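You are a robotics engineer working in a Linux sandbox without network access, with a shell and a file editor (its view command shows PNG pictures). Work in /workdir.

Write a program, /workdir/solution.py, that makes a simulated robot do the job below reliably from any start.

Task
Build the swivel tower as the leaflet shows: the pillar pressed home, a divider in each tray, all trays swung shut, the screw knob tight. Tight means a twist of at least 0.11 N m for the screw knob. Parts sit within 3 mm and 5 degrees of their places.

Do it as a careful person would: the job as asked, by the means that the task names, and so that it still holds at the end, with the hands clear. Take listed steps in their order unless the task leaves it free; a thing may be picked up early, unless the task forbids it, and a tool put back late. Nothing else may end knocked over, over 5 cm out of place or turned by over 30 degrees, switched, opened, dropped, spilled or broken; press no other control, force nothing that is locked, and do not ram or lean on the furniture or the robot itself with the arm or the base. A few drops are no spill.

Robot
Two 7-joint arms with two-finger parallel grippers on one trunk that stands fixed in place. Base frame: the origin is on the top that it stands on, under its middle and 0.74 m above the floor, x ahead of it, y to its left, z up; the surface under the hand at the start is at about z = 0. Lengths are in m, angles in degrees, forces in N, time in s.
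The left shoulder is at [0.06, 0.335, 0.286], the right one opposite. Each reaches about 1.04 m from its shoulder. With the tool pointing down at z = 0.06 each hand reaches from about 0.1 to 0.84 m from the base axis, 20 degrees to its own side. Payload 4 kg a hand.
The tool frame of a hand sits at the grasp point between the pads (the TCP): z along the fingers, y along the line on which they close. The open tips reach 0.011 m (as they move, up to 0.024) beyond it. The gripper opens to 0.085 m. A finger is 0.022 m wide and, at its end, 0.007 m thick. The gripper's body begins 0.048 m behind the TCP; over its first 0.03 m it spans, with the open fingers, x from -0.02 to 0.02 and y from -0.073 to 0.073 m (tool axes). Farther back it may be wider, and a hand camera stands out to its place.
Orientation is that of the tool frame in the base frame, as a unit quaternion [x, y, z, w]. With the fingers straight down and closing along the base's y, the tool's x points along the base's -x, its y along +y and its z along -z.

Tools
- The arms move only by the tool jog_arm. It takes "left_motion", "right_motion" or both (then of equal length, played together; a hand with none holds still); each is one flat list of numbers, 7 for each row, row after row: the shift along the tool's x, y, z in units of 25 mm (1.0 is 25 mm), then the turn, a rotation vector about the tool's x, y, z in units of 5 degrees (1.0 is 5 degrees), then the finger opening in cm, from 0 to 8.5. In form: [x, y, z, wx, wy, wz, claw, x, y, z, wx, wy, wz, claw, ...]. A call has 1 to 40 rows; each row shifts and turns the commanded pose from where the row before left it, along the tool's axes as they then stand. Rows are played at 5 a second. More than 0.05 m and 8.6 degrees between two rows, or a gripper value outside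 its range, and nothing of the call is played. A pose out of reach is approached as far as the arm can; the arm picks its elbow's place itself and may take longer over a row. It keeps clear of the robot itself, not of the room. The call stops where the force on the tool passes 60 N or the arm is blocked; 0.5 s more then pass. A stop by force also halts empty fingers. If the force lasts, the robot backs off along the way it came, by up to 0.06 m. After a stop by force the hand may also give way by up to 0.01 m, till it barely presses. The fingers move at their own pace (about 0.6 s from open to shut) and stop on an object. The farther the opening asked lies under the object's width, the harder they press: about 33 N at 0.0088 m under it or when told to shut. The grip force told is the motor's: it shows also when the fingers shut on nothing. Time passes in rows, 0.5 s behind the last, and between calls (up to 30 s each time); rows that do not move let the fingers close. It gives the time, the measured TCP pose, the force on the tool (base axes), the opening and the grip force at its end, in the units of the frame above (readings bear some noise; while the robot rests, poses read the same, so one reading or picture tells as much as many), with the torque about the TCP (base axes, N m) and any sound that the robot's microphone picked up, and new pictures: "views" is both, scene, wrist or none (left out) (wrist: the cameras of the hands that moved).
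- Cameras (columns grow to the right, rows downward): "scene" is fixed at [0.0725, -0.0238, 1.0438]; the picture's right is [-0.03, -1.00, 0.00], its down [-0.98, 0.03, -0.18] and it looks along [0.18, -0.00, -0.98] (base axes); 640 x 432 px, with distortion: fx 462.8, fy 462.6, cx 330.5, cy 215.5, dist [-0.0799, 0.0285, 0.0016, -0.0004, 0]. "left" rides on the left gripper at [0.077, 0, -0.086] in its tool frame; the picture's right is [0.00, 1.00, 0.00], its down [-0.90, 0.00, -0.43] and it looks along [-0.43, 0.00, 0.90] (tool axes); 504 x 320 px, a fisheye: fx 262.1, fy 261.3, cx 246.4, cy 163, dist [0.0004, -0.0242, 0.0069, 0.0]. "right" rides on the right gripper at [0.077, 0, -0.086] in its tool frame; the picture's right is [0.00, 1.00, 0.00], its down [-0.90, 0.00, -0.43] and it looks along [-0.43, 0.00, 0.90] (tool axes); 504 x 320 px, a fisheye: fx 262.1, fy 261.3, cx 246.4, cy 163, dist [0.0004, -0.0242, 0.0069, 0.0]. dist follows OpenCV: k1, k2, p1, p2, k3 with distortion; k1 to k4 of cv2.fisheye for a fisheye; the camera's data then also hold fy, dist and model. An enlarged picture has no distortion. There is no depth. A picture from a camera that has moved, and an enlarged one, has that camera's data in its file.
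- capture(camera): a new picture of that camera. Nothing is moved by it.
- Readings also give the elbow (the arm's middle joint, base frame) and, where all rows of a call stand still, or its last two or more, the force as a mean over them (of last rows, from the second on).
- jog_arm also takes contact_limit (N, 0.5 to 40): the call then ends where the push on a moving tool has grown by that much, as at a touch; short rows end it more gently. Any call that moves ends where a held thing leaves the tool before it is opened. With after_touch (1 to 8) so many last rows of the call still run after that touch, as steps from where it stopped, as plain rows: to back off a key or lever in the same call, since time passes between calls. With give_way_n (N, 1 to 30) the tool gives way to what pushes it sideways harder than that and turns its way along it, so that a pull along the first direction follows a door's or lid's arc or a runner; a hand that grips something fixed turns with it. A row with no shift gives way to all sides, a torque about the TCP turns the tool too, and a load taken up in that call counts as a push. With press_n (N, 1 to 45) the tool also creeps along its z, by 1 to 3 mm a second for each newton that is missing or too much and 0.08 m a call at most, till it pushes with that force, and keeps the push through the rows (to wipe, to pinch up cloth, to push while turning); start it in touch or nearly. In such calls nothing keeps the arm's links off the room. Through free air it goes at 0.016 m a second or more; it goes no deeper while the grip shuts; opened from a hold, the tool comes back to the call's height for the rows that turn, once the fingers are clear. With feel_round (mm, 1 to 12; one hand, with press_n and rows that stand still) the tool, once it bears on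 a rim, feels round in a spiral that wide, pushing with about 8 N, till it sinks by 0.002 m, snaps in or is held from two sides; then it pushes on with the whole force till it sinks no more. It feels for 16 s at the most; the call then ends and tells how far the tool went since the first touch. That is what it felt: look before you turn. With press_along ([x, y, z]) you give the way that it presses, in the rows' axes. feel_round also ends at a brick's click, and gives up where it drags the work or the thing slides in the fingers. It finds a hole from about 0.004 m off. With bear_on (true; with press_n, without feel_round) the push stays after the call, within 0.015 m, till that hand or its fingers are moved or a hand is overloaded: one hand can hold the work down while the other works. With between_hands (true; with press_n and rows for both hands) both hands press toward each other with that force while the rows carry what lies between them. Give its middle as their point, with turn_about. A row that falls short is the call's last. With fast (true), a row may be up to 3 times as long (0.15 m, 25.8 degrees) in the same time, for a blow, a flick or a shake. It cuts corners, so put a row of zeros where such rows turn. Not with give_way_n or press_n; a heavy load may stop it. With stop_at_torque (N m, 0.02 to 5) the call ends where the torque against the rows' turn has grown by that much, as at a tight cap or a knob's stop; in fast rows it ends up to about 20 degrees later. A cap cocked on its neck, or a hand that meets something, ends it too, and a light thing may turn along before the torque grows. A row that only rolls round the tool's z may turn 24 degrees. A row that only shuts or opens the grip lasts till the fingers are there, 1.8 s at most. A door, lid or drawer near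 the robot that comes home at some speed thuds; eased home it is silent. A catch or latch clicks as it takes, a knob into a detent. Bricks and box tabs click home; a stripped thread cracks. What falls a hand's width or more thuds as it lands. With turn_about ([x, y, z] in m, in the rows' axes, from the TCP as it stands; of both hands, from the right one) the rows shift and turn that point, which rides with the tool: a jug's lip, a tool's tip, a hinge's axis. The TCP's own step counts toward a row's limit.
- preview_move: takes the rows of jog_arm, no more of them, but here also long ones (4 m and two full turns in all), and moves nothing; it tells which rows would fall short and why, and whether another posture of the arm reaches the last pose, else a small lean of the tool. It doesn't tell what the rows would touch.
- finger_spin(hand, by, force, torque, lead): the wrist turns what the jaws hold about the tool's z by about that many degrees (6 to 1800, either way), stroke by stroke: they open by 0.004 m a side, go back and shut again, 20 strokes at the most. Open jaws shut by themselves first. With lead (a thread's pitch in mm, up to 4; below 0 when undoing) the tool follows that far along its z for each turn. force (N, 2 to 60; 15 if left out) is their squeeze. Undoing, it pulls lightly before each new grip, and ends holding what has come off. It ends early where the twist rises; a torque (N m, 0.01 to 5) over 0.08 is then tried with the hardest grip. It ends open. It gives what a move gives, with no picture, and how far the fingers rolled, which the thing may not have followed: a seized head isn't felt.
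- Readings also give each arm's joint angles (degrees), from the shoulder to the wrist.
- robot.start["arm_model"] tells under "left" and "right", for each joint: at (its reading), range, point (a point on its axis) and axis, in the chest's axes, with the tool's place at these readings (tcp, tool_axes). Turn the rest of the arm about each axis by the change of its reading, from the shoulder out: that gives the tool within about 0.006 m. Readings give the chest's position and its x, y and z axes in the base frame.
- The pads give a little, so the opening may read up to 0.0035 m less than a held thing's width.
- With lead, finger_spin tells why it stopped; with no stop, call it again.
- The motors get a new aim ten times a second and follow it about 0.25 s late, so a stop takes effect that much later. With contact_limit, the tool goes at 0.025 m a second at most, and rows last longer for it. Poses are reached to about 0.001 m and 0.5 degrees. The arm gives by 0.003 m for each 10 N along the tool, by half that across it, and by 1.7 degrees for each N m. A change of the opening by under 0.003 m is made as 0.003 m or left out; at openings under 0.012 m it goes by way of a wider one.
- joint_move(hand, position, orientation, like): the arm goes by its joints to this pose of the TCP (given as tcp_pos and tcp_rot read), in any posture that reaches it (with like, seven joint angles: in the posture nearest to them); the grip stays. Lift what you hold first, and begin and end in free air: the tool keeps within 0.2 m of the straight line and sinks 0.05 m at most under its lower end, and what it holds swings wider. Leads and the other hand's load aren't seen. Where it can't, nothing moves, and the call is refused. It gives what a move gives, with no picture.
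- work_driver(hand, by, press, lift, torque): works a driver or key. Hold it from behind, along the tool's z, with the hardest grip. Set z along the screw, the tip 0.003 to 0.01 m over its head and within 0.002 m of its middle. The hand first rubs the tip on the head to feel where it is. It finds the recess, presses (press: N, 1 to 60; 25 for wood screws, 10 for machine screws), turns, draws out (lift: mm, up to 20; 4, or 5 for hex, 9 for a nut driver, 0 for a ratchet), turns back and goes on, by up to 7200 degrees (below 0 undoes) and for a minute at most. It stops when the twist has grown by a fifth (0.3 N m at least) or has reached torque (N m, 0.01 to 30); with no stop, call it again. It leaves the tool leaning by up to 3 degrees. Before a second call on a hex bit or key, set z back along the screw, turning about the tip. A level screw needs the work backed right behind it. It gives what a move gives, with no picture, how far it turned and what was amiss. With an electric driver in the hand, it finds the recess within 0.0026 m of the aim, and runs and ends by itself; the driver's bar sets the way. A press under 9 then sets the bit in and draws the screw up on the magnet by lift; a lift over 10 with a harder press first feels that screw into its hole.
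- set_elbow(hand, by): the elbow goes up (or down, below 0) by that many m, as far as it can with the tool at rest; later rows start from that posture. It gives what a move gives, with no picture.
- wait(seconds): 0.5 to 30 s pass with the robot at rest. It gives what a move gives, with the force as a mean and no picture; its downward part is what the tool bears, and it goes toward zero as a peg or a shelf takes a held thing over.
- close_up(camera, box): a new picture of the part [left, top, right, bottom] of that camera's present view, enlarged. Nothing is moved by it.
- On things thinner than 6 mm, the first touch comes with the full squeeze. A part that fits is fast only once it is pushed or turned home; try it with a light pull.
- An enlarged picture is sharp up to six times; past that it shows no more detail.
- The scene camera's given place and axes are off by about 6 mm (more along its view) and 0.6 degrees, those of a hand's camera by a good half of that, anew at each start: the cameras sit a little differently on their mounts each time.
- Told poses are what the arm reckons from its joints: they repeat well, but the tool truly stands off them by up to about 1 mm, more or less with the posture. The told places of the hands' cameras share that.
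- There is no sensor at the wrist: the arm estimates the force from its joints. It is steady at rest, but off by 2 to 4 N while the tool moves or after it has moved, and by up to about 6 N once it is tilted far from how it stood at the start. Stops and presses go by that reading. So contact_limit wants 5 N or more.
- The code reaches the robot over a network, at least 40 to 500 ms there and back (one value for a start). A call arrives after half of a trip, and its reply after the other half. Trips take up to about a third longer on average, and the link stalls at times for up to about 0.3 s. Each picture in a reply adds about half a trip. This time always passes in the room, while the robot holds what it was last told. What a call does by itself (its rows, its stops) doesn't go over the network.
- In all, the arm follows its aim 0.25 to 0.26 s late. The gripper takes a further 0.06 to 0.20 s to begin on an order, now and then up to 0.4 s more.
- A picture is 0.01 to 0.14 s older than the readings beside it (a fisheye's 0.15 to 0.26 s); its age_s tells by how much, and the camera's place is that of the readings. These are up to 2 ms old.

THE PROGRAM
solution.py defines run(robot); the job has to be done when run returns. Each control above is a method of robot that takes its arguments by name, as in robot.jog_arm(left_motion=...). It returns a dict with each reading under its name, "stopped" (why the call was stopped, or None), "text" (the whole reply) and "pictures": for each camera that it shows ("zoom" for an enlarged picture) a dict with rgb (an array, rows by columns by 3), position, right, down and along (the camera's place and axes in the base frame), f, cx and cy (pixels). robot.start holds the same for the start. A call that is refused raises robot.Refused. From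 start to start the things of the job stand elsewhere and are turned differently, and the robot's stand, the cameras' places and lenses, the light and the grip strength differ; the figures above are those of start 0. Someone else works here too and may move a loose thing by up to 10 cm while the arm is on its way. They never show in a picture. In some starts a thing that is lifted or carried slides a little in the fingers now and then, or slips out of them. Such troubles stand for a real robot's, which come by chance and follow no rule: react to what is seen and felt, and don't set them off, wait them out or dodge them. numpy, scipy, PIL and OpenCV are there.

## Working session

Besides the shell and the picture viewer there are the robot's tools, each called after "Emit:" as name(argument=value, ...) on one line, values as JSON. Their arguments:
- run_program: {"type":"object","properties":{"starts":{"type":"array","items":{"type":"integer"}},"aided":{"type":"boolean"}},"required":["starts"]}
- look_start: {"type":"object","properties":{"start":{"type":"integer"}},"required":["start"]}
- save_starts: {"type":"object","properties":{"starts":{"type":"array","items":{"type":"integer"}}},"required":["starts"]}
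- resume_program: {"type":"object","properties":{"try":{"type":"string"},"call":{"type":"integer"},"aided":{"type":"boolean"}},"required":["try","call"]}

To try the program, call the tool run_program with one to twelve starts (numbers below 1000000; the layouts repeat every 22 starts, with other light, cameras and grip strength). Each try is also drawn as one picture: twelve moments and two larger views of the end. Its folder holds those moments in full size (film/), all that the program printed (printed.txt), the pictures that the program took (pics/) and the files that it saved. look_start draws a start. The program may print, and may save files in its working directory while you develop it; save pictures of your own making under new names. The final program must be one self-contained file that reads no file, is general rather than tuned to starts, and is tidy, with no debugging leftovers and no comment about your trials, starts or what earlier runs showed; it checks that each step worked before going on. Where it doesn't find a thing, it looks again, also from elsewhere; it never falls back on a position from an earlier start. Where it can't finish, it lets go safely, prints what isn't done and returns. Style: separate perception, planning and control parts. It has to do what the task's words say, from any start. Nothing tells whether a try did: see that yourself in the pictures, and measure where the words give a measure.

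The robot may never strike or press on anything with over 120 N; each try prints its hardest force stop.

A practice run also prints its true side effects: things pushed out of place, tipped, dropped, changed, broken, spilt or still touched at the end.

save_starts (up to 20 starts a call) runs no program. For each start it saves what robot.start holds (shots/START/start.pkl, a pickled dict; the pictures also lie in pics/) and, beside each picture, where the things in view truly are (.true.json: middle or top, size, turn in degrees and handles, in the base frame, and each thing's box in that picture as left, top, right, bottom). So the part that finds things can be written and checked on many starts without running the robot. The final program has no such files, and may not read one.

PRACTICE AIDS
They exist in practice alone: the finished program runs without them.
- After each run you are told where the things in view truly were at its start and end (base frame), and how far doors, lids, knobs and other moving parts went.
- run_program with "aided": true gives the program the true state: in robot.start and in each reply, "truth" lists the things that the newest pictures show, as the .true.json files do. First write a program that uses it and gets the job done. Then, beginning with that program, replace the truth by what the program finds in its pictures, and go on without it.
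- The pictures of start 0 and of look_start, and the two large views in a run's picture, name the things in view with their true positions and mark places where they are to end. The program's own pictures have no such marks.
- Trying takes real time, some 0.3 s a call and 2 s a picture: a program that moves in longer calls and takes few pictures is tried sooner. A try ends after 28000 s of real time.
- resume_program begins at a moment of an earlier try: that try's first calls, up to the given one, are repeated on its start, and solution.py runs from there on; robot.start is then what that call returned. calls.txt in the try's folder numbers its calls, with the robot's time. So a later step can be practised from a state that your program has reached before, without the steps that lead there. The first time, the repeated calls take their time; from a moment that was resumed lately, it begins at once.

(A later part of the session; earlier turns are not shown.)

```bash
cd /workdir; sed -n 420,510p src/30_*; cat src/50_*
```

```text
        return self.best(found, 0.3)


class Scene:
    """Where the things of the job are: loose ones on the table, built ones on the foot."""

    def __init__(self):
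        self.foot = None      # the pose of the tower
        self.fixed = {}       # the stand and the rack
        self.loose = {}
        self.built = {}       # with poses in the tower's frame, in the order of building

    def tower(self, but=None):
        """The foot with what is built on it, as one body."""
        parts = [body for name, body in self.built.items() if name != but]
        layers = [body for body in parts if body.shape in (TRAY, LID)]
        shown = [Body(FOOT, shift()), *(body for body in parts if body.shape is PILLAR), *layers[-1:]]
        return Body(assembly(shown, [body for body in parts if body not in shown]), self.foot)

    def on_table(self, but=None):
        """The solids of all that is not in the tower."""
        bodies = [body for name, body in {**self.fixed, **self.loose}.items() if name != but]
        return [solid for body in bodies for solid in body.solids()]

    def solids(self, but=None, but_built=None):
        tower = [] if self.foot is None else self.tower(but_built).solids()
        return self.on_table(but) + tower

    def top_tray(self):
        return [name for name, body in self.built.items() if body.shape is TRAY][-1]

    def set_rack(self, rack, names):
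        """Notes the rack, with its y toward the stand, and the named dividers in its slots."""
        toward = place(inv(rack.pose), self.fixed["stand"].pose[:3, 3])
        rack.pose = rack.pose @ turn_z(0 if toward[1] > 0 else 180)
        self.fixed["rack"] = rack
        for slot, name in enumerate(names):
            self.loose[name] = Body(DIVIDER, rack.pose @ shift(0, (2 - slot) * SLOT_PITCH, SLOT_FLOOR))

    def bench(self):
        """The frame of the work place: at the stand, and turned like the rack."""
        return shift(*self.fixed["stand"].pose[:3, 3]) @ turn_z(yaw_of(self.fixed["rack"].pose))


def fit_on_table(body, views, solids, span=6, turning=4):
    """Fits a body that stands level within `span` mm of its pose; gives the views' agreement."""
    search(body, views, (span, span, 0, 0, 0, turning), solids, ticks=13)
    refine([body], views, (3, 3, 0.5, 0.2, 0.2, turning), solids)
    return agreement(body, views, solids, 0.12)


def fit_turnable(body, views, solids):
    """Fits a tray or the lid, whose round middle matches at any turn."""
    fit_on_table(body, views, solids, 7, 0)
    ears = Shape(body.shape.edges[1:], body.shape.solids)
    turned = [Body(ears, body.pose @ turn_z(angle)) for angle in (0, -12, 12, -24, 24)]
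    best = max(turned, key=lambda guess: fit_on_table(guess, views, solids, 0, 7))
    body.pose = body.pose @ turn_z(yaw_of(inv(body.pose) @ best.pose))
    refine([body], views, (3, 3, 0.5, 0.2, 0.2, 4), solids)
    return min(agreement(body, views, solids, 0.12),
               agreement(Body(ears, body.pose), views, solids, 0.12) + 0.1)


def fit_in_tower(body, views, solids, round_part):
    """Fits a part that may sit a little high, askew or turned on the tower."""
    turning = 0 if round_part else 8
    search(body, views, (3, 3, 3, 0, 0, turning), solids, ticks=7)
    refine([body], views, (2, 2, 1.5, 2, 2, turning), solids, doubts=(1.5, 1, 0.7, 0.4, 0.25))
    return agreement(body, views, solids, 0.1)


def fit_divider(body, view, solids, span):
    """Fits an upright divider within `span` mm to its side; tells whether it is there."""
    plainness, aside = chequering(body, view, solids, span)
    body.pose = body.pose @ shift(y=aside)
    search(body, [view], (5, 0, 0, 0, 0, 0), solids, ticks=41)
    refine([body], [view], (2, 0.7, 0.1, 0, 0, 2), solids, doubts=(0.4, 0.3, 0.2))
    return plainness > 0.25


def fit_in_hand(body, views, solids):
    """Fits a part whose pivot lies between the pads, where it may have slid and swung."""
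    search(body, views, (0, 1.5, 0, 0, 0, 3), solids, ticks=9)
    search(body, views, (5, 0, 3, 0, 6, 0), solids, ticks=17)
    refine([body], views, (2, 0.8, 1.5, 1, 2.5, 2), solids, doubts=(1.0, 0.7, 0.5, 0.3, 0.2))
    return agreement(body, views, solids, 0.08)


# ======================================================================================
# Control
# ======================================================================================

class Arm:
    """One arm with its gripper and its camera."""
    WIDE, TOUCH = 85 * MM, 7

    def __init__(self, robot, side):
        self.robot, self.side = robot, side
        start = robot.start
        chest = shift(*start["chest position"])
        chest[:3, :3] = np.array(start["chest axes"]).T
        self.chain = Chain(start["arm_model"][side], chest)
        self.read(start)
        self.aim, self.claw = self.pose, self.WIDE
        self.lens, self.mount = start["pictures"][side], Mount(3.5 * MM, 0.35)
        self.eye = inv(self.pose) @ told_pose(self.lens)

    def read(self, reply):
        side = self.side
        self.pose = shift(*reply[f"{side}_tcp_pos"])
        self.pose[:3, :3] = Rotation.from_quat(reply[f"{side}_tcp_rot"]).as_matrix()
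        self.joints, self.gap = np.radians(reply[f"{side}_joint angles"]), reply[f"{side}_finger_gap"]
        self.elbow = np.array(reply[f"{side}_elbow"])
        return reply

    def balls(self):
        return self.chain.balls([self.pose], self.elbow[None])

    def rows(self, poses):
        """The flat list of rows that leads from the present aim through some poses."""
        steps = np.array([step_between(a, b) for a, b in zip([self.aim, *poses], poses)])
        return np.c_[steps[:, :3] / 0.025, np.degrees(steps[:, 3:]) / 5,
                     np.full(len(poses), self.claw * 100)].ravel().tolist()

    def note(self, reply, aim):
        """Takes in the reply to rows that led to `aim`; tells why they fell short, if they did."""
        self.read(reply)
        short = reply["stopped"] or ("out of reach" if "out of reach" in reply["text"] else None)
        self.aim = self.pose if short else aim
        return short

    def play(self, poses, **options):
        """Plays rows through some poses; gives the last reply and why they fell short, if so."""
        for first in range(0, len(poses), 40):
            part = poses[first:first + 40]
            reply = self.robot.jog_arm(**{f"{self.side}_motion": self.rows(part)}, **options)
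            short = self.note(reply, part[-1])
            if short:
                break
        return reply, short

    def trim(self):
        """In free air the tool rests within a step of its aim, which keeps the aim known."""
        off = np.clip(self.aim[:3, 3] - self.pose[:3, 3], -0.65 * MM, 0.65 * MM)
        twist = np.clip(rotation_vector(self.aim @ inv(self.pose)), -0.005, 0.005)
        self.aim = turn(twist) @ self.pose
        self.aim[:3, 3] = self.pose[:3, 3] + off

    def follow(self, poses):
        """Goes through free air and comes to rest."""
        short = self.play([*poses, poses[-1]])[1]
        if short:
            raise Trouble(f"the {self.side} arm fell short: {short}")
        self.trim()

    def take(self, route):
        for way, joints in route.legs:
            if joints is None:
                self.follow(way)
                continue
            reply = self.robot.joint_move(
                hand=self.side, position=way[:3, 3].tolist(), like=np.degrees(joints).tolist(),
                orientation=Rotation.from_matrix(way[:3, :3]).as_quat().tolist())
            short = self.note(reply, way)
            if short:
                raise Trouble(f"the {self.side} arm fell short: {short}")
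            self.trim()
            self.move(way)

    def move(self, pose, step=0.048):
        self.follow(glide(self.aim, pose, step))

    def rise(self, height, step=0.02):
        self.move(shift(z=height) @ self.aim, step)

    def feel(self, poses):
        """Goes through poses as far as the way is free; tells whether it touched something."""
        short = self.play(poses, contact_limit=self.TOUCH)[1]
        if short and "force" not in short:
            raise Trouble(f"the {self.side} arm fell short: {short}")
        return bool(short)

    def reach(self, pose, step=5 * MM):
        return self.feel(glide(self.aim, pose, step, 2))

    def press(self, force, seconds, **options):
        """Pushes straight down with a force; gives the reply."""
        along = (-self.pose[2, :3]).tolist()
        reply = self.play([self.aim] * round(5 * seconds), press_n=force, press_along=along,
                          **options)[0]
        self.aim = self.pose
        return reply

    def set_jaws(self, opening):
        self.claw = opening
        self.play([self.aim])

    def holds(self, kind):
        return self.claw == 0 and abs(self.gap - kind.width) < max(0.15 * kind.width, 2.2 * MM)

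    def spin(self, angle, **options):
        """Turns what the jaws hold, stroke by stroke; the jaws end open."""
        reply = self.read(self.robot.finger_spin(hand=self.side, by=angle, **options))
        self.aim, self.claw = self.pose, self.gap
        return reply

    def cover(self, pose):
        return [solid.moved(pose) for solid in hand_solids(self.gap) + finger_solids(self.gap)]

    def camera(self, pose):
        """The hand's camera as it would stand with the tool at a pose."""
        return Camera(self.lens, pose @ self.eye, self.mount, self.cover(pose))

    def view(self, picture):
        return View(picture, self.mount, self.cover(self.pose))

    def glance(self):
        return self.view(self.robot.capture(camera=self.side)["pictures"][self.side])

    def close_up(self, points, margin=12):
        """An enlarged view of some points."""
        camera = self.camera(self.pose)
        pixels = np.clip(camera.project(points)[0], 0, camera.size)
        middle = (pixels.min(0) + pixels.max(0)) / 2
        half = np.maximum(np.ptp(pixels, axis=0) / 2 + margin, 42)
        corners = np.clip([middle - half, middle + half], 0, camera.size).astype(int)
        reply = self.robot.close_up(camera=self.side, box=corners.ravel().tolist())
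        return self.view(reply["pictures"]["zoom"])


def follow_together(robot, paths):
    """Plays a path for each of both arms at the same time and brings them to rest."""
    count = max(len(poses) for poses in paths.values()) + 1
    paths = {arm: poses + poses[-1:] * (count - len(poses)) for arm, poses in paths.items()}
    for first in range(0, count, 40):
        parts = {arm: poses[first:first + 40] for arm, poses in paths.items()}
        reply = robot.jog_arm(**{f"{arm.side}_motion": arm.rows(part) for arm, part in parts.items()})
        if any([arm.note(reply, part[-1]) for arm, part in parts.items()]):
            return
    for arm in paths:
        arm.trim()
```

```bash
cd /workdir; cat src/40_*
```

```text
# ======================================================================================
# Planning
# ======================================================================================

@dataclass(eq=False)
class Kind:
    """A kind of part: its shape and the ways to hold it."""
    shape: Shape
    width: float             # the opening that holds it
    opening: float           # the opening that goes round it
    grips: list              # (tool pose in the part's frame, cost)
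    turns: tuple = (0,)      # turns about its z that leave it the same
    stands: bool = True      # whether it can be set down on the table
    spins: bool = False      # whether the tool must lie along its axis to fit it


@dataclass
class Step:
    """A step of the leaflet: a part, its seat in the tower, and the height where it enters."""
    name: str
    kind: Kind
    seat: np.ndarray
    entry: float

    @property
    def lift(self):
        """How far above its seat the part is clear of the tower."""
        return self.entry - self.seat[2, 3] + 7 * MM


def grip(point, yaw, lean, depth, width):
    """A tool pose whose pads close on `point` (mm), the tips `depth` mm beyond it."""
    return (shift(*np.array(point) * MM) @ turn_z(yaw) @ turn_y(lean)
            @ shift(z=finger_reach(width) - depth * MM) @ DOWN)


def round_grips(height, depth, width, leans):
    """Grips from all sides on something round that stands on the part's axis."""
    return [(grip((0, 0, height), yaw, lean, depth, width), abs(lean) / 25)
            for yaw in range(0, 360, 15) for lean in leans]


def wall_grips():
    """Grips on a tray's wall, between its sleeve, ribs and handle."""
    return [(turn_z(angle - 90) @ grip((0, 39.4, 17), yaw, lean, 7, 4.5 * MM), abs(lean) / 25)
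            for angle in (-62, -45, -30, 32, 50, 130, 148, 210, 225, 242)
            for yaw in (0, 180) for lean in (0, 12, -12, 24, -24, 35, -35)]


def divider_grips():
    """Grips on a divider's top edge; those that lean keep the knuckles off the rod."""
    ways = ((0, 11.5, 0), (16, 11.5, 6), (13, 11.8, 12), (10, 12.7, 17), (6, 14, 24), (0, 15, 30))
    return [(grip((side * offset, 0, height), yaw, side * yaw_sign * lean, 0, 3 * MM),
             lean / 40 + offset / 40)
            for offset, height, lean in ways for side in (1, -1)
            for yaw, yaw_sign in ((0, 1), (180, -1))]


ANY_TURN = tuple(range(0, 360, 15))
PILLAR_KIND = Kind(PILLAR, 16 * MM, 40 * MM, round_grips(103, 12, 16 * MM, (0, 15, -15, 28, -28)),
                   ANY_TURN, stands=False)
TRAY_KIND = Kind(TRAY, 4.5 * MM, 18 * MM, wall_grips())
DIVIDER_KIND = Kind(DIVIDER, 3 * MM, 14 * MM, divider_grips(), (0, 180), stands=False)
LID_KIND = Kind(LID, 17 * MM, 36 * MM, round_grips(18, 8, 17 * MM, (0,))
                + round_grips(19, 4, 17 * MM, (18, -18, 32, -32)))
KNOB_KIND = Kind(KNOB, 28 * MM, 44 * MM, round_grips(15, 7, 28 * MM, (0,))
                 + round_grips(15, 5, 28 * MM, (18, -18, 33, -33, 45, -45)), ANY_TURN, spins=True)


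def leaflet():
    """The steps of the leaflet, in their order."""
    steps = [Step("pillar", PILLAR_KIND, PEG @ shift(z=FOOT_TOP), PEG_TOP)]
    for level, tray in enumerate(TRAY_HUES):
        base = FOOT_TOP + level * TRAY_HEIGHT
        steps += [Step(tray, TRAY_KIND, shift(z=base), STUD_TOP),
                  Step(f"divider of the {tray}", DIVIDER_KIND, shift(z=base + TRAY_FLOOR),
                       base + TRAY_HEIGHT)]
    return steps + [Step("lid", LID_KIND, shift(z=LID_SEAT), STUD_TOP),
                    Step("knob", KNOB_KIND, ROD @ shift(z=KNOB_SEAT), STUD_TOP)]


class Chain:
    """The kinematics of one arm."""
    WRIST = 0.3095
    LEAST_ROOM = np.radians([5, 4, 5, 3, 5, 3, 6])    # what each joint keeps from its ends

    def __init__(self, model, chest):
        self.zero, self.limits = np.radians(model["at"]), np.radians(model["range"])
        self.points = place(chest, model["point"])
        self.axes = unit(np.array(model["axis"]) @ chest[:3, :3].T)
        tool = shift(*model["tcp"])
        tool[:3, :3] = Rotation.from_matrix(np.array(model["tool_axes"]).T).as_matrix()
        self.tool = chest @ tool
        self.base, self.shoulder = shift(*self.points[0, :2]), self.points[1]
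        self.upper = norm(self.points[3] - self.points[1])
        self.fore = norm(self.points[5] - self.points[3])

    def forward(self, joints):
        """The tool's pose, the Jacobian and the elbow's place."""
        rotation, offset, points, axes = np.eye(3), np.zeros(3), [], []
        for point, axis, angle in zip(self.points, self.axes, joints - self.zero):
            points.append(rotation @ point + offset)
            axes.append(rotation @ axis)
            rotation = rotation @ cv2.Rodrigues(axis * angle)[0]
            offset = points[-1] - rotation @ point
        pose = shift(*offset)
        pose[:3, :3] = rotation
        pose = pose @ self.tool
        return pose, np.c_[np.cross(axes, pose[:3, 3] - points), axes].T, points[3]

    def solve(self, joints, pose, free=1.0, rounds=6):
        """The nearest joints that reach a pose, moving only the free ones, and the elbow's place."""
        for _ in range(rounds):
            now, jacobian, elbow = self.forward(joints)
            jacobian = jacobian * free
            turned = cv2.Rodrigues(pose[:3, :3] @ now[:3, :3].T)[0].ravel()
            error = np.r_[pose[:3, 3] - now[:3, 3], turned]
            step = jacobian.T @ np.linalg.solve(jacobian @ jacobian.T + 1e-5 * np.eye(6), error)
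            joints = joints + step / max(1, 2 * abs(step).max())
            if norm(error) < 0.01:
                return joints, elbow
        return None, None

    def follow(self, joints, poses):
        """The joints along a path, moved as little as can be, as the arm does it.

        Returns the last joints and the elbow's places, or None if a joint nears its end.
        """
        least, elbows = np.minimum(self.LEAST_ROOM, self.room(joints) - 0.01), []
        for pose in poses:
            joints, elbow = self.solve(joints, pose)
            if joints is None or (self.room(joints) < least).any():
                return None
            elbows.append(elbow)
        return joints, np.array(elbows)

    def natural(self, pose):
        """The joints that reach a pose with the elbow up, or None."""
        joints = np.radians([0, 15, 0, 90, 0, 75, 0])
        have, want = (complex(*(self.wrist(tool) - self.shoulder)[:2])
                      for tool in (self.forward(joints)[0], pose))
        joints[0] = np.angle(want / have) * np.sign(self.axes[0, 2])
        tool, jacobian, _ = self.forward(joints)
        joints[6] = np.radians(yaw_of(inv(tool) @ pose)) * np.sign(jacobian[3:, 6] @ tool[:3, 2])
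        joints = self.solve(joints, pose, np.arange(7) != 2, 20)[0]
        if joints is None:
            return None
        joints = np.radians(wrap(np.degrees(joints)))
        return joints if (self.room(joints) > self.LEAST_ROOM).all() else None

    def room(self, joints):
        return np.minimum(joints - self.limits[:, 0], self.limits[:, 1] - joints)

    def wrist(self, pose):
        return pose[:3, 3] - self.WRIST * pose[:3, 2]

    def roll(self, pose):
        """About the angle of the last joint for a pose: 180 with the camera toward the base."""
        out = self.wrist(pose) - self.shoulder
        side = unit(np.cross([0, 0, 1], out))
        return np.degrees(np.arctan2(side @ -pose[:3, 0], -side @ pose[:3, 1]))

    def upright(self, point, roll):
        """The pose that points straight down at a point with the given roll."""
        pose = shift(*point) @ DOWN
        return pose @ turn_z(roll - self.roll(pose))

    def is_easy(self, joints):
        """Whether the elbow is still near its highest place and the shoulder is not wound up."""
        pose, _, elbow = self.forward(joints)
        out = unit(self.wrist(pose) - self.shoulder)
        aside = unit(np.cross([0, 0, 1], out)) @ (elbow - self.shoulder)
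        return abs(aside) < 0.17 and abs(joints[2]) < np.radians(80)

    def strain(self, pose):
        """How awkward a pose is with the elbow up: 0 is easy, inf is out of reach."""
        out = self.wrist(pose) - self.shoulder
        length = norm(out)
        if not 0.252 < length < self.upper + self.fore - 0.018:
            return np.inf
        along = (length ** 2 + self.upper ** 2 - self.fore ** 2) / (2 * length)
        up = unit(np.cross(out, np.cross([0, 0, 1], out)))
        forearm = out * (1 - along / length) - up * np.sqrt(self.upper ** 2 - along ** 2)
        bend = np.degrees(np.arccos(np.clip(unit(forearm) @ pose[:3, 2], -1, 1)))
        over = np.maximum([(0.29 - length) / 0.04, (length - 0.66) / 0.05, (bend - 98) / 12,
                           (abs(self.roll(pose)) - 140) / 25], 0)
        return np.inf if bend > 113 else float((over ** 2).sum())

    def balls(self, poses, elbows):
        """Balls (x, y, z, radius) that hold the arm and its hand at each pose of a path."""
        poses, share = np.array(poses), np.linspace(0.2, 1, 5)[:, None, None]
        wrists = poses[:, :3, 3] - self.WRIST * poses[:, :3, 2]
        links = np.vstack([self.shoulder + share * (elbows - self.shoulder),
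                           elbows + share * (wrists - elbows)]).reshape(-1, 3)
        hand = np.vstack([place(pose, HAND_BALLS[:, :3]) for pose in poses])
        return np.vstack([np.c_[links, np.full(len(links), 0.05)],
                          np.c_[hand, np.tile(HAND_BALLS[:, 3], len(poses))]])


HAND_BALLS = np.array([(0, 0, -250, 50), (0, 0, -195, 48), (0, 0, -135, 45), (55, 22, -158, 35),
                       (55, -22, -158, 35), (80, 0, -105, 27), (-38, 0, -105, 28), (0, 0, -80, 35),
                       (0, 48, -68, 28), (0, -48, -68, 28), (0, 0, -30, 32), (0, 0, 5, 22)]) * MM


def ball_gap(first, second):
    return (cdist(first[:, :3], second[:, :3]) - first[:, 3:] - second[:, 3]).min()


def glide(start, end, step=0.048, angle=8.3, extra_roll=0, pivot=None):
    """Poses from one pose to another: in a straight line, or in an arc round `pivot`."""
    axis = np.cross(start[:3, 2], end[:3, 2])
    swing = unit(axis) * np.arctan2(norm(axis), start[:3, 2] @ end[:3, 2])
    roll = yaw_of(inv(turn(swing) @ start) @ end) + extra_roll
    a, b = start[:3, 3], end[:3, 3]
    length = norm(b - a)
    if pivot is not None:
        first, last = complex(*a[:2] - pivot), complex(*b[:2] - pivot)
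        length = np.hypot(abs(np.log(last / first)) * max(abs(first), abs(last)), b[2] - a[2])
    count = int(np.ceil(max(1, length / step, np.hypot(roll, np.degrees(norm(swing))) / angle)))
    poses = []
    for t in np.arange(1, count + 1) / count:
        pose = turn(swing * t) @ start @ turn_z(roll * t)
        pose[:3, 3] = a + (b - a) * t
        if pivot is not None:
            spot = first * (last / first) ** t
            pose[:2, 3] = pivot + [spot.real, spot.imag]
        poses.append(pose)
    return poses


def raised(pose, height):
    """The pose, lifted to at least that height."""
    return shift(z=max(height - pose[2, 3], 0)) @ pose


def climb(start, end):
    """The poses straight up or down from one pose to another; none if they are the same."""
    return glide(start, end) if abs(end[2, 3] - start[2, 3]) > 1e-6 else []


@dataclass
class Route:
    """A way for an arm, the joints at its end and the room that it sweeps.

    A leg is a list of poses for the tool, or one pose with the joints to swing to.
    """
    legs: list
    joints: np.ndarray
    balls: np.ndarray

    def __add__(self, later):
        return Route(self.legs + later.legs, later.joints, np.vstack([self.balls, later.balls]))


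@dataclass
class Site:
    """Where a part is taken or put, what stands round it, and from how far above it is reached."""
    pose: np.ndarray
    things: list
    above: float
    crowding: dict = field(default_factory=dict)


@dataclass
class Transfer:
    """A way to carry a part: which arm holds it how, and the pose that it is put to."""
    side: str
    grip: np.ndarray
    target: np.ndarray
    cost: float
    balls: np.ndarray = None


def robot_solids(chains):
    """The fixed parts of the robot: the arms' bases and the camera pole."""
    solids = [cylinder(55, (0, 80)), box((-110, 75), (-30, 30), (0, 125)),
              cylinder(20, (0, 1000)).moved(shift(0.02) @ turn_y(-13))]
    for chain in chains.values():
        solids += [cylinder(50, (0, 200)).moved(chain.base),
                   cylinder(72, (200, 350)).moved(chain.base)]
    return solids


def bench_solids(bench):
    """What surrounds the work place, in the frame of the pillar's stand with the rack at -y.

    The leaflets lean behind stand and rack, a neighbour's things lie beyond the rack, and
    walls close the bench at the back and at its other end.
    """
    slope = shift(0.058) @ turn_y(36)
    solids = [box((0, 150), span, (0, 335)).moved(slope) for span in ((-178, 258), (-790, -350))]
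    solids += [box((-230, 60), (-700, -290), (0, 80)), cylinder(24, (0, 46), (-80, 345)),
               box((-250, 250), (430, 800), (0, 40)), box((290, 400), (-1500, 1500), (0, 2000)),
               box((-1000, 400), (800, 900), (0, 2000))]
    return [solid.moved(bench) for solid in solids]


class Planner:
    """Chooses arms, grips and routes that keep clear of everything known."""
    HOVER = 0.06

    def __init__(self, chains):
        self.chains, self.robot, self.bench = chains, robot_solids(chains), []
        self.skins = {}
        self.neighbour = {side: cylinder(60, (200, 720)).moved(chains[other].base)
                          for side, other in itertools.permutations(chains)}

    def skin(self, gap):
        """Points on the fingers and on the rest of the hand."""
        if gap not in self.skins:
            self.skins[gap] = [np.vstack([solid.surface(spacing) for solid in solids(gap)])
                               for solids, spacing in ((finger_solids, 7 * MM),
                                                       (hand_solids, 12 * MM))]
        return self.skins[gap]

    def crowding(self, pose, gap, things):
        """How near the hand comes to things at a pose: 0 is free, inf is too near."""
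        fingers, hand = (place(pose, points) for points in self.skin(gap))
        balls = place(pose, HAND_BALLS[:, :3])

        def near(solids):
            return [s for s in solids if (s.distance(balls) - HAND_BALLS[:, 3]).min() < 0.045]

        things, fixed = near(things), near(self.robot + self.bench)
        spare = min(clearance(fingers, things) * 4 - 6 * MM, clearance(hand, things) - 4 * MM,
                    clearance(np.vstack([fingers, hand]), fixed) - 8 * MM, hand[:, 2].min() - 0.015)
        return np.inf if spare < 0 else 1.5 * max(1 - spare / 0.012, 0) ** 2

    def sweep(self, side, poses, elbows):
        """The balls that an arm sweeps, or None if it would meet the bench or the other arm."""
        balls = self.chains[side].balls(poses, np.array(elbows))
        links = balls[:-len(HAND_BALLS) * len(poses)]
        hit = any((solid.distance(links[:, :3]) < links[:, 3]).any() for solid in self.bench)
        hit |= (self.neighbour[side].distance(balls[:, :3]) < balls[:, 3] + 0.005).any()
        return None if hit else balls

    def trace(self, side, joints, poses):
        """The route along given poses, or None if the arm cannot follow them."""
        if not poses:
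            return Route([], joints, np.empty((0, 4)))
        followed = self.chains[side].follow(joints, poses)
        balls = self.sweep(side, poses, followed[1]) if followed else None
        return None if balls is None else Route([(poses, None)], followed[0], balls)

    def route(self, side, joints, start, end, things, load=(), dip=0.0):
        """A route up, across and down, from whose end the tool can sink by `dip`.

        `load` holds points of a carried part in the tool frame.
        """
        body = np.vstack([HAND_BALLS, *(np.r_[point, 0] for point in load)])
        fixed = self.bench + self.robot

        def gaps(poses, solids):
            centres = np.stack([place(pose, body[:, :3]) for pose in poses])
            return np.array([(solid.distance(centres) - body[:, 3]).min() for solid in solids])

        allowed = gaps([start, end], fixed) - 4 * MM

        def clear(poses, margin):
            least = np.r_[np.minimum(allowed, margin), [margin] * len(things)]
            return (gaps(poses, fixed + things) > least).all()

        onward = glide(end, shift(z=-dip) @ end)
        routes = itertools.chain(self.glides(side, joints, start, end, clear),
                                 self.swings(side, joints, start, end, clear))
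        return next((route for route in routes if self.trace(side, route.joints, onward)), None)

    def glides(self, side, joints, start, end, clear):
        """The lowest clear routes in rows that leave the arm in a good posture."""
        chain = self.chains[side]
        roll = 360 * round((chain.roll(end) - chain.roll(start) - yaw_of(inv(start) @ end)) / 360)
        for pivot in (None, chain.shoulder[:2]):
            for height in np.arange(min(start[2, 3], end[2, 3]), 0.45, 0.02):
                up, over = raised(start, height), raised(end, height)
                if clear([up, *glide(up, over, 0.02, 12, roll, pivot)], 0.015):
                    poses = (climb(start, up) + glide(up, over, extra_roll=roll, pivot=pivot)
                             + climb(over, end))
                    route = self.trace(side, joints, poses)
                    if route and chain.is_easy(route.joints):
                        yield route
                    break

    def swings(self, side, joints, start, end, clear):
        """Clear routes that cross over by the joints, into the posture with the elbow up."""
        chain = self.chains[side]
        for height in np.arange(min(start[2, 3], end[2, 3]), 0.45, 0.03):
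            up, over = raised(start, height), raised(end, height)
            first, goal = self.trace(side, joints, climb(start, up)), chain.natural(over)
            if first and goal is not None:
                poses, _, elbows = zip(*map(chain.forward, np.linspace(first.joints, goal, 24)))
                balls, last = self.sweep(side, poses, elbows), self.trace(side, goal, climb(over, end))
                if last and balls is not None and balls[:, 2].min() > 0.08 and clear(poses, 0.035):
                    yield first + Route([(over, goal)], goal, balls) + last

    def parking(self, side, joints, start, things, wanted, taken):
        """A route that leaves the room that is `wanted` and keeps out of the room that is `taken`."""
        chain, outward = self.chains[side], 1 if side == "left" else -1
        roll = np.clip(chain.roll(start), -120, 120)
        for margin, out, angle in itertools.product((0.12, 0.06, 0.02, 0), (0.38, 0.5),
                                                    range(-20, 121, 20)):
            point = place(chain.base @ turn_z(outward * angle), (out, 0, 0.32))
            end = chain.upright(point, roll)
            if ball_gap(np.c_[place(end, HAND_BALLS[:, :3]), HAND_BALLS[:, 3]], wanted) < margin:
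                continue
            route = self.route(side, joints, start, end, things)
            if (route and ball_gap(chain.balls([end], chain.forward(route.joints)[2][None]), wanted)
                    > margin and ball_gap(route.balls, taken) > -0.01):
                return route
        return None

    def choices(self, kind, source, target, arms, grips):
        """All transfers whose two ends are in reach and clear, the cheapest first."""
        choices = []
        for (side, (_, now)), (held, cost) in itertools.product(arms.items(), grips):
            chain, pick = self.chains[side], source.pose @ held
            cost += self.effort(side, source, pick, kind.opening)
            cost += abs(chain.roll(pick) - chain.roll(now)) / 600
            for angle in kind.turns if cost < np.inf else ():
                put = target.pose @ turn_z(angle) @ held
                total = cost + self.effort(side, target, put, kind.opening)
                if total < np.inf:
                    total += abs(chain.roll(put) - chain.roll(pick)) / 600
                    choices.append(Transfer(side, held, target.pose @ turn_z(angle), total))
        return sorted(choices, key=lambda choice: choice.cost)

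    def effort(self, side, site, pose, opening):
        """How hard it is for an arm to work at a pose: 0 is easy, inf is impossible."""
        chain = self.chains[side]
        strain, room = chain.strain(pose), self.neighbour[side].distance(chain.wrist(pose))
        if strain == np.inf or room < 0.06:
            return np.inf
        strain += max((0.16 - room) / 0.05, 0) ** 2
        key = tuple(np.rint(pose[:3].ravel() * 1000).astype(int))
        if key not in site.crowding:
            site.crowding[key] = self.crowding(pose, opening, site.things)
        return strain + site.crowding[key]

    def rehearse(self, kind, source, target, choice, arms):
        """Whether the arm can make a transfer from where it is; notes the room that it needs."""
        side, (joints, pose), balls = choice.side, arms[choice.side], []
        load = place(inv(choice.grip), kind.shape.skin())
        for site, part, carried in ((source, source.pose, ()), (target, choice.target, load)):
            low = part @ choice.grip
            high = shift(z=site.above) @ low
            over = self.route(side, joints, pose, high, source.things, carried, site.above)
            dip = over and self.trace(side, over.joints, climb(high, low) + climb(low, high))
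            if not dip:
                return False
            joints, pose = dip.joints, high
            balls += [over.balls, dip.balls]
        choice.balls = np.vstack(balls)
        return True

    def transfer(self, kind, source, target, arms, grips):
        """The cheapest transfer that an arm can follow, or None."""
        choices, tried = self.choices(kind, source, target, arms, grips), []
        for choice in choices:
            pick = source.pose @ choice.grip
            alike = sum(side == choice.side and norm(pose - pick) < 0.3 for side, pose in tried)
            if alike < 2 and len(tried) < 16:
                if self.rehearse(kind, source, target, choice, arms):
                    return choice
                tried.append((choice.side, pick))
        return None

    def relay(self, kind, source, target, arms, grips, bench):
        """A transfer to a free spot on the table from which another leads to the target."""
        spots = [bench @ shift(x, y) for x in np.arange(-0.36, -0.02, 0.03)
                 for y in np.arange(-0.2, 0.36, 0.03)]
        ring = arc(np.ptp(kind.shape.skin()[:, :2], axis=0).max() / 2 / MM + 10, 10, spacing=10)
        spots = [spot for spot in spots if clearance(place(spot, np.vstack([ring, ring / 2])[:, :3]),
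                                                     source.things + self.robot + self.bench) > 0.005]

        def ease(spot):
            return sum(min(chain.strain(chain.upright(place(spot, (0, 0, 0.03)), 0)), 3)
                       for chain in self.chains.values())

        ways, chosen = [], []
        for spot in sorted(spots, key=ease):
            if len(chosen) < 5 and all(apart(spot, other) > 0.07 for other in chosen):
                chosen.append(spot)
        for spot in chosen:
            for angle in (0, 90, 180, 270) if kind.turns == (0,) else (0,):
                stop = Site(spot @ turn_z(angle), source.things, self.HOVER)
                first = self.choices(kind, source, stop, arms, kind.grips)
                second = first and self.choices(kind, stop, target, arms, grips)
                if second:
                    ways.append((first[0].cost + second[0].cost, stop))
        for cost, stop in sorted(ways, key=lambda way: way[0]):
            choice = self.transfer(kind, source, stop, arms, kind.grips)
            if choice:
                return cost, choice
        return np.inf, None
```

```bash
cd /workdir; cat src/60_*
```

```text
# ======================================================================================
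# The job
# ======================================================================================

@dataclass
class Hold:
    """A part in a hand: the tool's pose in the part's frame, and where the part came from."""
    arm: Arm
    grip: np.ndarray
    origin: np.ndarray
    shape: Shape


class Job:
    """Works through the leaflet, looking before and checking after each step."""
    ATTEMPTS = 6
    CARRY = STUD_TOP + 25 * MM    # above this height a part is clear of the tower
    DITHER = ((0, 0), (0, 0), (1, 0), (-1, 0), (0, 1), (0, -1))    # mm, for renewed attempts

    def __init__(self, robot):
        self.robot, self.steps = robot, leaflet()
        self.arms = {side: Arm(robot, side) for side in ("left", "right")}
        self.planner = Planner({side: arm.chain for side, arm in self.arms.items()})
        self.scene, self.hold, self.working = Scene(), None, None
        self.last_seen, self.mistaken = {}, []

    def run(self):
        step = self.steps[0]
        try:
            self.survey()
            for step in self.steps:
                self.perform(step)
            print("The tower is built.")
        except (Trouble, self.robot.Refused) as trouble:
            missing = [later.name for later in self.steps[self.steps.index(step):]]
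            print(f"Stopped, as {trouble}. Not done: {', '.join(missing)}.")
        self.withdraw(step)

    def perform(self, step):
        for attempt in range(self.ATTEMPTS):
            try:
                if self.hold is None:
                    self.fetch(step)
                self.fit(step, self.align(step) @ shift(*np.array(self.DITHER[attempt]) * MM))
                self.inspect(step)
                return
            except (Trouble, self.robot.Refused) as trouble:
                print(f"{step.name}: {trouble}")
                self.back_off(step)
        raise Trouble(f"the {step.name} would not go into its place")

    # Finding things -------------------------------------------------------------------

    def survey(self):
        """Looks over the bench with both hands, and learns how their cameras sit."""
        arms = list(self.arms.values())
        views = [arm.view(arm.lens) for arm in arms]
        paths, way = {}, {arm: np.copysign(1, arm.chain.roll(arm.pose)) for arm in arms}
        for arm in arms:
            out = np.array([0.31, arm.pose[1, 3]]) - arm.chain.shoulder[:2]
            out[0] = max(out[0], np.sqrt(max(0.3 ** 2 - out[1] ** 2, 0)))
            spot = arm.chain.upright([*arm.chain.shoulder[:2] + out, 0.37], 120 * way[arm])
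            paths[arm] = glide(arm.aim, spot)
        for _ in range(3):
            follow_together(self.robot, paths)
            views += [arm.glance() for arm in arms]
            paths = {arm: [arm.aim @ turn_z(-way[arm] * angle) for angle in range(20, 121, 20)]
                     for arm in arms}
        sides = [view.pose[1, 3] for view in views]
        region, mounts = [(-0.06, min(sides) - 0.25), (0.72, max(sides) + 0.35)], [a.mount for a in arms]
        refine(Finder(views, region).rims(), views, (6, 6, 0, 0, 0, 0), mounts=mounts,
               doubts=(3, 2, 1.2, 0.7, 0.4))
        finder, scene = Finder(views, region), self.scene
        middle = shift(0.35, np.mean(sides))
        found = {name: finder.find(name) or self.look_for(name, middle)
                 for name in ("foot", "pillar", "rack")}
        scene.foot, stand = found["foot"].pose, found["pillar"].pose
        scene.fixed["stand"] = Body(STAND, stand)
        scene.loose["pillar"] = Body(PILLAR, stand @ shift(z=STAND_TOP))
        scene.set_rack(found["rack"], [s.name for s in self.steps if s.kind is DIVIDER_KIND])
        self.planner.bench = bench_solids(scene.bench())
        for step in self.steps:
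            self.last_seen[step.name] = middle
            body = step.kind.stands and finder.find(step.name)
            if body:
                scene.loose[step.name] = body

    def recognise(self, name, views, near, reach):
        """A thing that some views show within `reach` of a place, or None."""
        solids = self.scene.solids(name) if name != "foot" else self.scene.on_table()
        region = [near[:2, 3] - reach - 0.07, near[:2, 3] + reach + 0.07]
        finder = Finder(views, region, solids + self.load() + self.mistaken)
        if name == "foot" and self.scene.foot is not None:
            return finder.foot(self.scene.tower().shape)
        return finder.find(name)

    def look_for(self, name, near):
        """Looks for a thing from one place after another, starting where it was last seen."""
        spots = [shift(x, y, 0.34) for x in (0.22, 0.33, 0.44) for y in np.arange(-0.7, 0.8, 0.1)]
        visited = []
        for spot in sorted(spots, key=lambda spot: apart(spot, near)):
            if len(visited) < 6 and all(apart(spot, other) > 0.17 for other in visited):
                views = self.look_round(spot[:3, 3])
                visited += [spot] * bool(views)
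                body = views and self.recognise(name, views, spot, 0.22)
                if body:
                    return body
        raise Trouble(f"the {name} is nowhere to be seen")

    def look_round(self, point):
        """Pictures from a point with the hand rolled three ways, if an arm gets there."""
        arms = [self.hold.arm] if self.hold else self.arms.values()
        arm = min(arms, key=lambda arm: arm.chain.strain(arm.chain.upright(point, 0)))
        way, views = np.copysign(1, arm.chain.roll(arm.pose)), []
        for roll in (110, 0, -110):
            route = self.route(arm, arm.chain.upright(point, way * roll))
            if route:
                self.take(arm, route)
                views.append(arm.glance())
        return views

    def look_again(self, arm, step):
        """Finds a part anew from just above it; tells whether it is about where it was."""
        name, before = step.name, self.scene.loose.pop(step.name)
        self.last_seen[name] = before.pose
        body, solids = Body(before.shape, before.pose), self.scene.solids()
        view = arm.close_up(before.skin(), 25)
        if step.kind is DIVIDER_KIND:
            there = fit_divider(body, view, solids, 9)
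        elif step.kind.turns == ANY_TURN:
            there = fit_on_table(body, [view], solids, 7, 0) > 0.5
        else:
            there = fit_turnable(body, [view], solids) > 0.6
        if not there:
            body = step.kind.stands and self.recognise(name, [arm.glance()], before.pose, 0.11)
            if not body:
                self.mistaken.append(cylinder(25, (0, 30)).moved(before.pose))
                return False
        self.scene.loose[name] = body
        return there and abs(yaw_of(inv(before.pose) @ body.pose)) < 8

    # Getting about --------------------------------------------------------------------

    def load(self):
        """The solids of the part that is held."""
        if self.hold is None:
            return []
        pose = self.hold.arm.pose @ inv(self.hold.grip)
        return Body(self.hold.shape, pose).solids()

    def route(self, arm, pose, dip=0.0):
        load = place(inv(self.hold.grip), self.hold.shape.skin()) if self.hold else ()
        return self.planner.route(arm.side, arm.joints, arm.aim, pose, self.scene.solids(), load, dip)

    def take(self, arm, route):
        self.make_room(arm, route.balls, 0.02)
        self.working = arm
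        arm.take(route)

    def travel(self, arm, pose, dip=0.0):
        route = self.route(arm, pose, dip)
        if route is None:
            raise Trouble(f"the {arm.side} arm has no free way")
        self.take(arm, route)

    def make_room(self, arm, balls, margin):
        """Moves the other arm away if it is near the room that this one needs."""
        other = next(other for other in self.arms.values() if other is not arm)
        if ball_gap(balls, other.balls()) < margin:
            route = self.planner.parking(other.side, other.joints, other.aim, self.scene.solids(),
                                         balls, arm.balls())
            if route:
                other.take(route)
            elif ball_gap(balls, other.balls()) < 0:
                raise Trouble(f"the {other.side} arm cannot get out of the way")

    def lookout(self, arm, pose, body):
        """A pose near the given one from which the hand's camera sees the most of a body."""
        load = [solid.moved(inv(arm.pose)) for solid in self.load()]
        site = Site(pose, self.scene.solids(), 0)

        def loss(spot):
            camera = arm.camera(spot)
            eye = place(inv(body.pose), camera.pose[:3, 3])
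            points = place(body.pose, body.shape.samples(eye)[:, :3])
            seen = camera.visible(points, body.solids() + [solid.moved(spot) for solid in load])
            return (apart(spot, pose) - seen.mean()
                    + 0.05 * self.planner.effort(arm.side, site, spot, arm.gap))

        back, aside = (unit(pose[:3, k] * [-1, -1, 0]) for k in (0, 1))
        return min((shift(*x * back + y * aside) @ pose
                    for x in (0, 0.035, 0.07) for y in (0, 0.04, -0.04)), key=loss)

    # Fetching a part ------------------------------------------------------------------

    def seat_site(self, step):
        tray = self.scene.top_tray() if step.kind is DIVIDER_KIND else None
        return Site(self.scene.foot @ step.seat, self.scene.solids(step.name, tray), step.lift)

    def plan(self, step):
        """The next transfer for a part, and whether that takes it to its seat."""
        kind, scene, planner = step.kind, self.scene, self.planner
        arms = {side: (arm.joints, arm.aim) for side, arm in self.arms.items()}
        pose = scene.loose[step.name].pose
        source = Site(pose, scene.solids(step.name), planner.HOVER)
        grips = [way for way in kind.grips if not kind.spins or tilt_of(way[0]) > 179]
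        direct = planner.transfer(kind, source, self.seat_site(step), arms, grips)
        if kind.stands and (direct is None or direct.cost > 4):
            cost, first = planner.relay(kind, source, self.seat_site(step), arms, grips, scene.bench())
            if first and (direct is None or cost + 1 < direct.cost):
                return first, False
        if direct is None:
            raise Trouble("no arm can bring it to its place")
        return direct, True

    def fetch(self, step):
        """Takes a part in a grip that suits its seat, if need be by way of a spot on the table."""
        for _ in range(5):
            if step.name not in self.scene.loose:
                self.scene.loose[step.name] = self.look_for(step.name, self.last_seen[step.name])
            transfer, direct = self.plan(step)
            arm = self.arms[transfer.side]
            self.make_room(arm, transfer.balls, 0.09)
            arm.claw = step.kind.opening
            low = self.scene.loose[step.name].pose @ transfer.grip
            self.travel(arm, shift(z=self.planner.HOVER) @ low, self.planner.HOVER)
            if self.look_again(arm, step):
                self.grasp(arm, step, transfer.grip)
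                if direct:
                    return
                self.set_down(step, transfer.target)
        raise Trouble("it keeps getting away")

    def grasp(self, arm, step, grip):
        pose = self.scene.loose[step.name].pose
        arm.move(shift(z=0.022) @ pose @ grip)
        if arm.reach(pose @ grip):
            raise Trouble("the fingers met something on the way down")
        arm.set_jaws(0)
        if not arm.holds(step.kind):
            raise Trouble(f"the fingers closed to {arm.gap / MM:.1f} mm")
        del self.scene.loose[step.name]
        self.hold = Hold(arm, grip, pose, step.kind.shape)
        arm.reach(shift(z=0.016) @ arm.aim)
        arm.rise(0.03)
        self.check_hold(step)

    def check_hold(self, step):
        if not self.hold.arm.holds(step.kind):
            raise Trouble("it is not held as it should be")

    def set_down(self, step, pose):
        """Puts the held part down at a pose outside the tower."""
        arm, low = self.hold.arm, pose @ self.hold.grip
        self.travel(arm, shift(z=0.03) @ low, 0.03)
        self.check_hold(step)
        arm.reach(shift(z=0.5 * MM) @ low, 4 * MM)
        self.release(step)
        self.scene.loose[step.name] = Body(step.kind.shape, pose)

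    def release(self, step):
        arm, self.hold = self.hold.arm, None
        arm.set_jaws(step.kind.width + 9 * MM)
        arm.rise(0.03, 0.01)

    # Fitting a part -------------------------------------------------------------------

    def over_seat(self, step):
        """The tool's pose with the held part on its seat, turned as is easiest."""
        arm, site = self.hold.arm, self.seat_site(step)
        poses = [site.pose @ turn_z(angle) @ self.hold.grip for angle in step.kind.turns]
        efforts = [self.planner.effort(arm.side, site, pose, step.kind.opening)
                   + abs(arm.chain.roll(pose) - arm.chain.roll(arm.aim)) / 600 for pose in poses]
        if min(efforts) == np.inf:
            self.put_away(step)
            raise Trouble("its place is out of reach with this grip")
        return poses[int(np.argmin(efforts))]

    def sight_tower(self, step):
        """Brings the held part above the tower and finds the tower there; gives the view."""
        arm, scene = self.hold.arm, self.scene
        for _ in range(3):
            high = shift(z=self.CARRY - step.seat[2, 3]) @ self.over_seat(step)
            self.travel(arm, self.lookout(arm, high, scene.tower()))
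            self.check_hold(step)
            view, tower = arm.glance(), scene.tower()
            if fit_on_table(tower, [view], scene.on_table() + self.load()) > 0.5:
                scene.foot = levelled(tower.pose)
                return view
            moved = self.recognise("foot", [view], scene.foot, 0.11) or self.look_for("foot", scene.foot)
            scene.foot = levelled(moved.pose)
        raise Trouble("the tower is not plainly seen")

    def measure_hold(self, step, view):
        """Where a view shows the held part to be, or None."""
        hold = self.hold
        pivot = hold.grip @ shift(z=finger_reach(step.kind.width) - 5 * MM)
        body = Body(hold.shape, hold.arm.pose @ inv(hold.grip), pivot)
        return body.pose if fit_in_hand(body, [view], []) > 0.4 else None

    def align(self, step):
        """Measures the held part against the tower; gives the tool's pose that seats it."""
        hold, arm, scene = self.hold, self.hold.arm, self.scene
        overview = self.sight_tower(step)
        hidden = self.load()
        seat = self.over_seat(step)
        spin = inv(scene.foot @ step.seat) @ seat @ inv(hold.grip)
        self.travel(arm, shift(z=step.lift + 3 * MM) @ seat, step.lift + 3 * MM)
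        entry = place(scene.foot @ step.seat, (0, 0, step.lift - 0.015))
        view = arm.close_up(np.vstack([place(arm.pose @ inv(hold.grip), hold.shape.skin()), entry]))
        pose = self.measure_hold(step, view)
        if pose is None:
            raise Trouble("it is not plainly seen in the hand")
        hold.grip = inv(pose) @ arm.pose
        overview.cover += hidden
        view.cover += self.load()
        tower = scene.tower()
        tower.pivot = shift(*step.seat[:2, 3], step.entry)
        refine([tower], [overview, view], (2, 2, 1, 0.25, 0.25, 2), scene.on_table(),
               doubts=(1.0, 0.6, 0.4, 0.25, 0.2))
        scene.foot = levelled(tower.frame) @ shift(*-step.seat[:2, 3])
        base = shift(z=tower.frame[2, 3] - step.entry) @ scene.foot
        if step.kind is DIVIDER_KIND:
            base = base @ levelled(scene.built[scene.top_tray()].pose)
        return base @ step.seat @ spin @ hold.grip

    def fit(self, step, seat):
        """Brings the held part to its seat; `seat` is the tool's pose there."""
        {PILLAR_KIND: self.press_pillar, TRAY_KIND: self.thread_tray, DIVIDER_KIND: self.lower,
         LID_KIND: self.lower, KNOB_KIND: self.screw_knob}[step.kind](step, seat)

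    def poise(self, step, seat):
        """Holds the part exactly above its seat."""
        arm, above = self.hold.arm, shift(z=step.lift - 3 * MM) @ seat
        arm.move(above)
        if apart(arm.aim, above) > 0.3 * MM:
            arm.move(above)

    def press_pillar(self, step, seat):
        arm = self.hold.arm
        self.poise(step, seat)
        arm.reach(shift(z=-MM) @ seat, 3 * MM)
        heard = ""
        if arm.pose[2, 3] - seat[2, 3] > 6 * MM:
            heard = arm.press(20, 1, feel_round=4)["text"]
        if "snap" not in heard:
            heard = arm.press(26, 2.4)["text"]
        if "snap" not in heard and arm.pose[2, 3] - seat[2, 3] > MM:
            raise Trouble("it did not snap home")
        self.release(step)

    def thread_tray(self, step, seat):
        """Lowers a tray down the rod, a little open, and swings it shut."""
        arm = self.hold.arm
        hinge = seat @ inv(self.hold.grip) @ ROD

        def swung(angle, height=0.0):
            return shift(z=height) @ hinge @ turn_z(angle) @ inv(hinge) @ seat

        self.poise(step, swung(5))
        caught = arm.reach(swung(5, ROD_SHOULDER - 13 * MM - step.seat[2, 3]), 3 * MM)
        expected = arm.pose @ inv(self.hold.grip)
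        pose = self.measure_hold(step, arm.close_up(place(expected, TRAY.skin())))
        if caught or pose is None or tilt_of(inv(expected) @ pose) > 3:
            raise Trouble("its sleeve caught on the rod")
        if arm.reach(swung(5, MM)) and arm.pose[2, 3] - seat[2, 3] > 3 * MM:
            raise Trouble("it stuck on the rod")
        arm.feel([swung(angle, MM) for angle in (4, 3, 2, 1, 0.2)])
        self.release(step)

    def lower(self, step, seat):
        arm = self.hold.arm
        self.poise(step, seat)
        if arm.reach(shift(z=0.5 * MM) @ seat, 2.5 * MM) and arm.pose[2, 3] - seat[2, 3] > 2.5 * MM:
            raise Trouble("it met something above its place")
        self.release(step)

    def screw_knob(self, step, seat):
        raise Trouble("not written")

    def inspect(self, step):
        """Checks by a picture that a part sits in its place, and notes it as built."""
        arm, scene = self.working, self.scene
        body = Body(step.kind.shape, scene.foot @ step.seat)
        self.last_seen[step.name] = body.pose
        self.travel(arm, self.lookout(arm, raised(shift(z=0.02) @ arm.aim, self.CARRY + 0.02), body))
        tower = scene.tower()
        view = arm.close_up(np.vstack([body.skin(), tower.skin()]))
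        refine([tower], [view], (2, 2, 1, 0.25, 0.25, 2), scene.on_table() + body.solids())
        body.pose = tower.pose @ step.seat
        if step.kind is DIVIDER_KIND:
            there = fit_divider(body, view, scene.solids(but_built=scene.top_tray()), 3)
        else:
            there = fit_in_tower(body, [view], tower.solids(), step.kind.turns == ANY_TURN) > 0.45
        off = inv(tower.pose @ step.seat) @ body.pose
        scene.foot = levelled(tower.pose)
        if not there:
            raise Trouble("it is not seen in its place")
        if norm(off[:3, 3]) > 2.4 * MM or np.degrees(norm(rotation_vector(off))) > 3.5:
            scene.loose[step.name] = body
            raise Trouble("it does not sit right")
        scene.built[step.name] = Body(body.shape, step.seat @ (
            ROD @ turn_z(yaw_of(off)) @ inv(ROD) if step.kind is TRAY_KIND else shift()))

    # When something goes wrong --------------------------------------------------------

    def back_off(self, step):
        """Lifts the working hand clear, with the part if it still has it."""
        arm = self.working
        if arm is None:
            return
        arm.play([arm.aim] * 2)
        if self.hold and arm.gap > 0.4 * step.kind.width:
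            height = self.CARRY - (arm.pose @ inv(self.hold.grip))[2, 3]
        else:
            if self.hold:
                self.last_seen[step.name], self.hold = arm.pose, None
            arm.set_jaws(max(arm.gap, step.kind.opening))
            height = min(0.05, self.CARRY + 0.05 - arm.pose[2, 3])
        if height > 0:
            arm.reach(shift(z=min(height, 0.03)) @ arm.aim)
            arm.rise(max(height - 0.03, 0))

    def put_away(self, step):
        """Puts the held part back where it came from."""
        self.set_down(step, self.hold.origin)

    def withdraw(self, step):
        """Lets go of what is held and takes the hands clear."""
        try:
            if self.hold:
                self.put_away(step)
            for arm in self.arms.values():
                if arm.aim[2, 3] < 0.26:
                    arm.move(raised(arm.aim, 0.26))
        except (Trouble, self.robot.Refused) as trouble:
            print(f"While withdrawing: {trouble}")


def run(robot):
    Job(robot).run()
```

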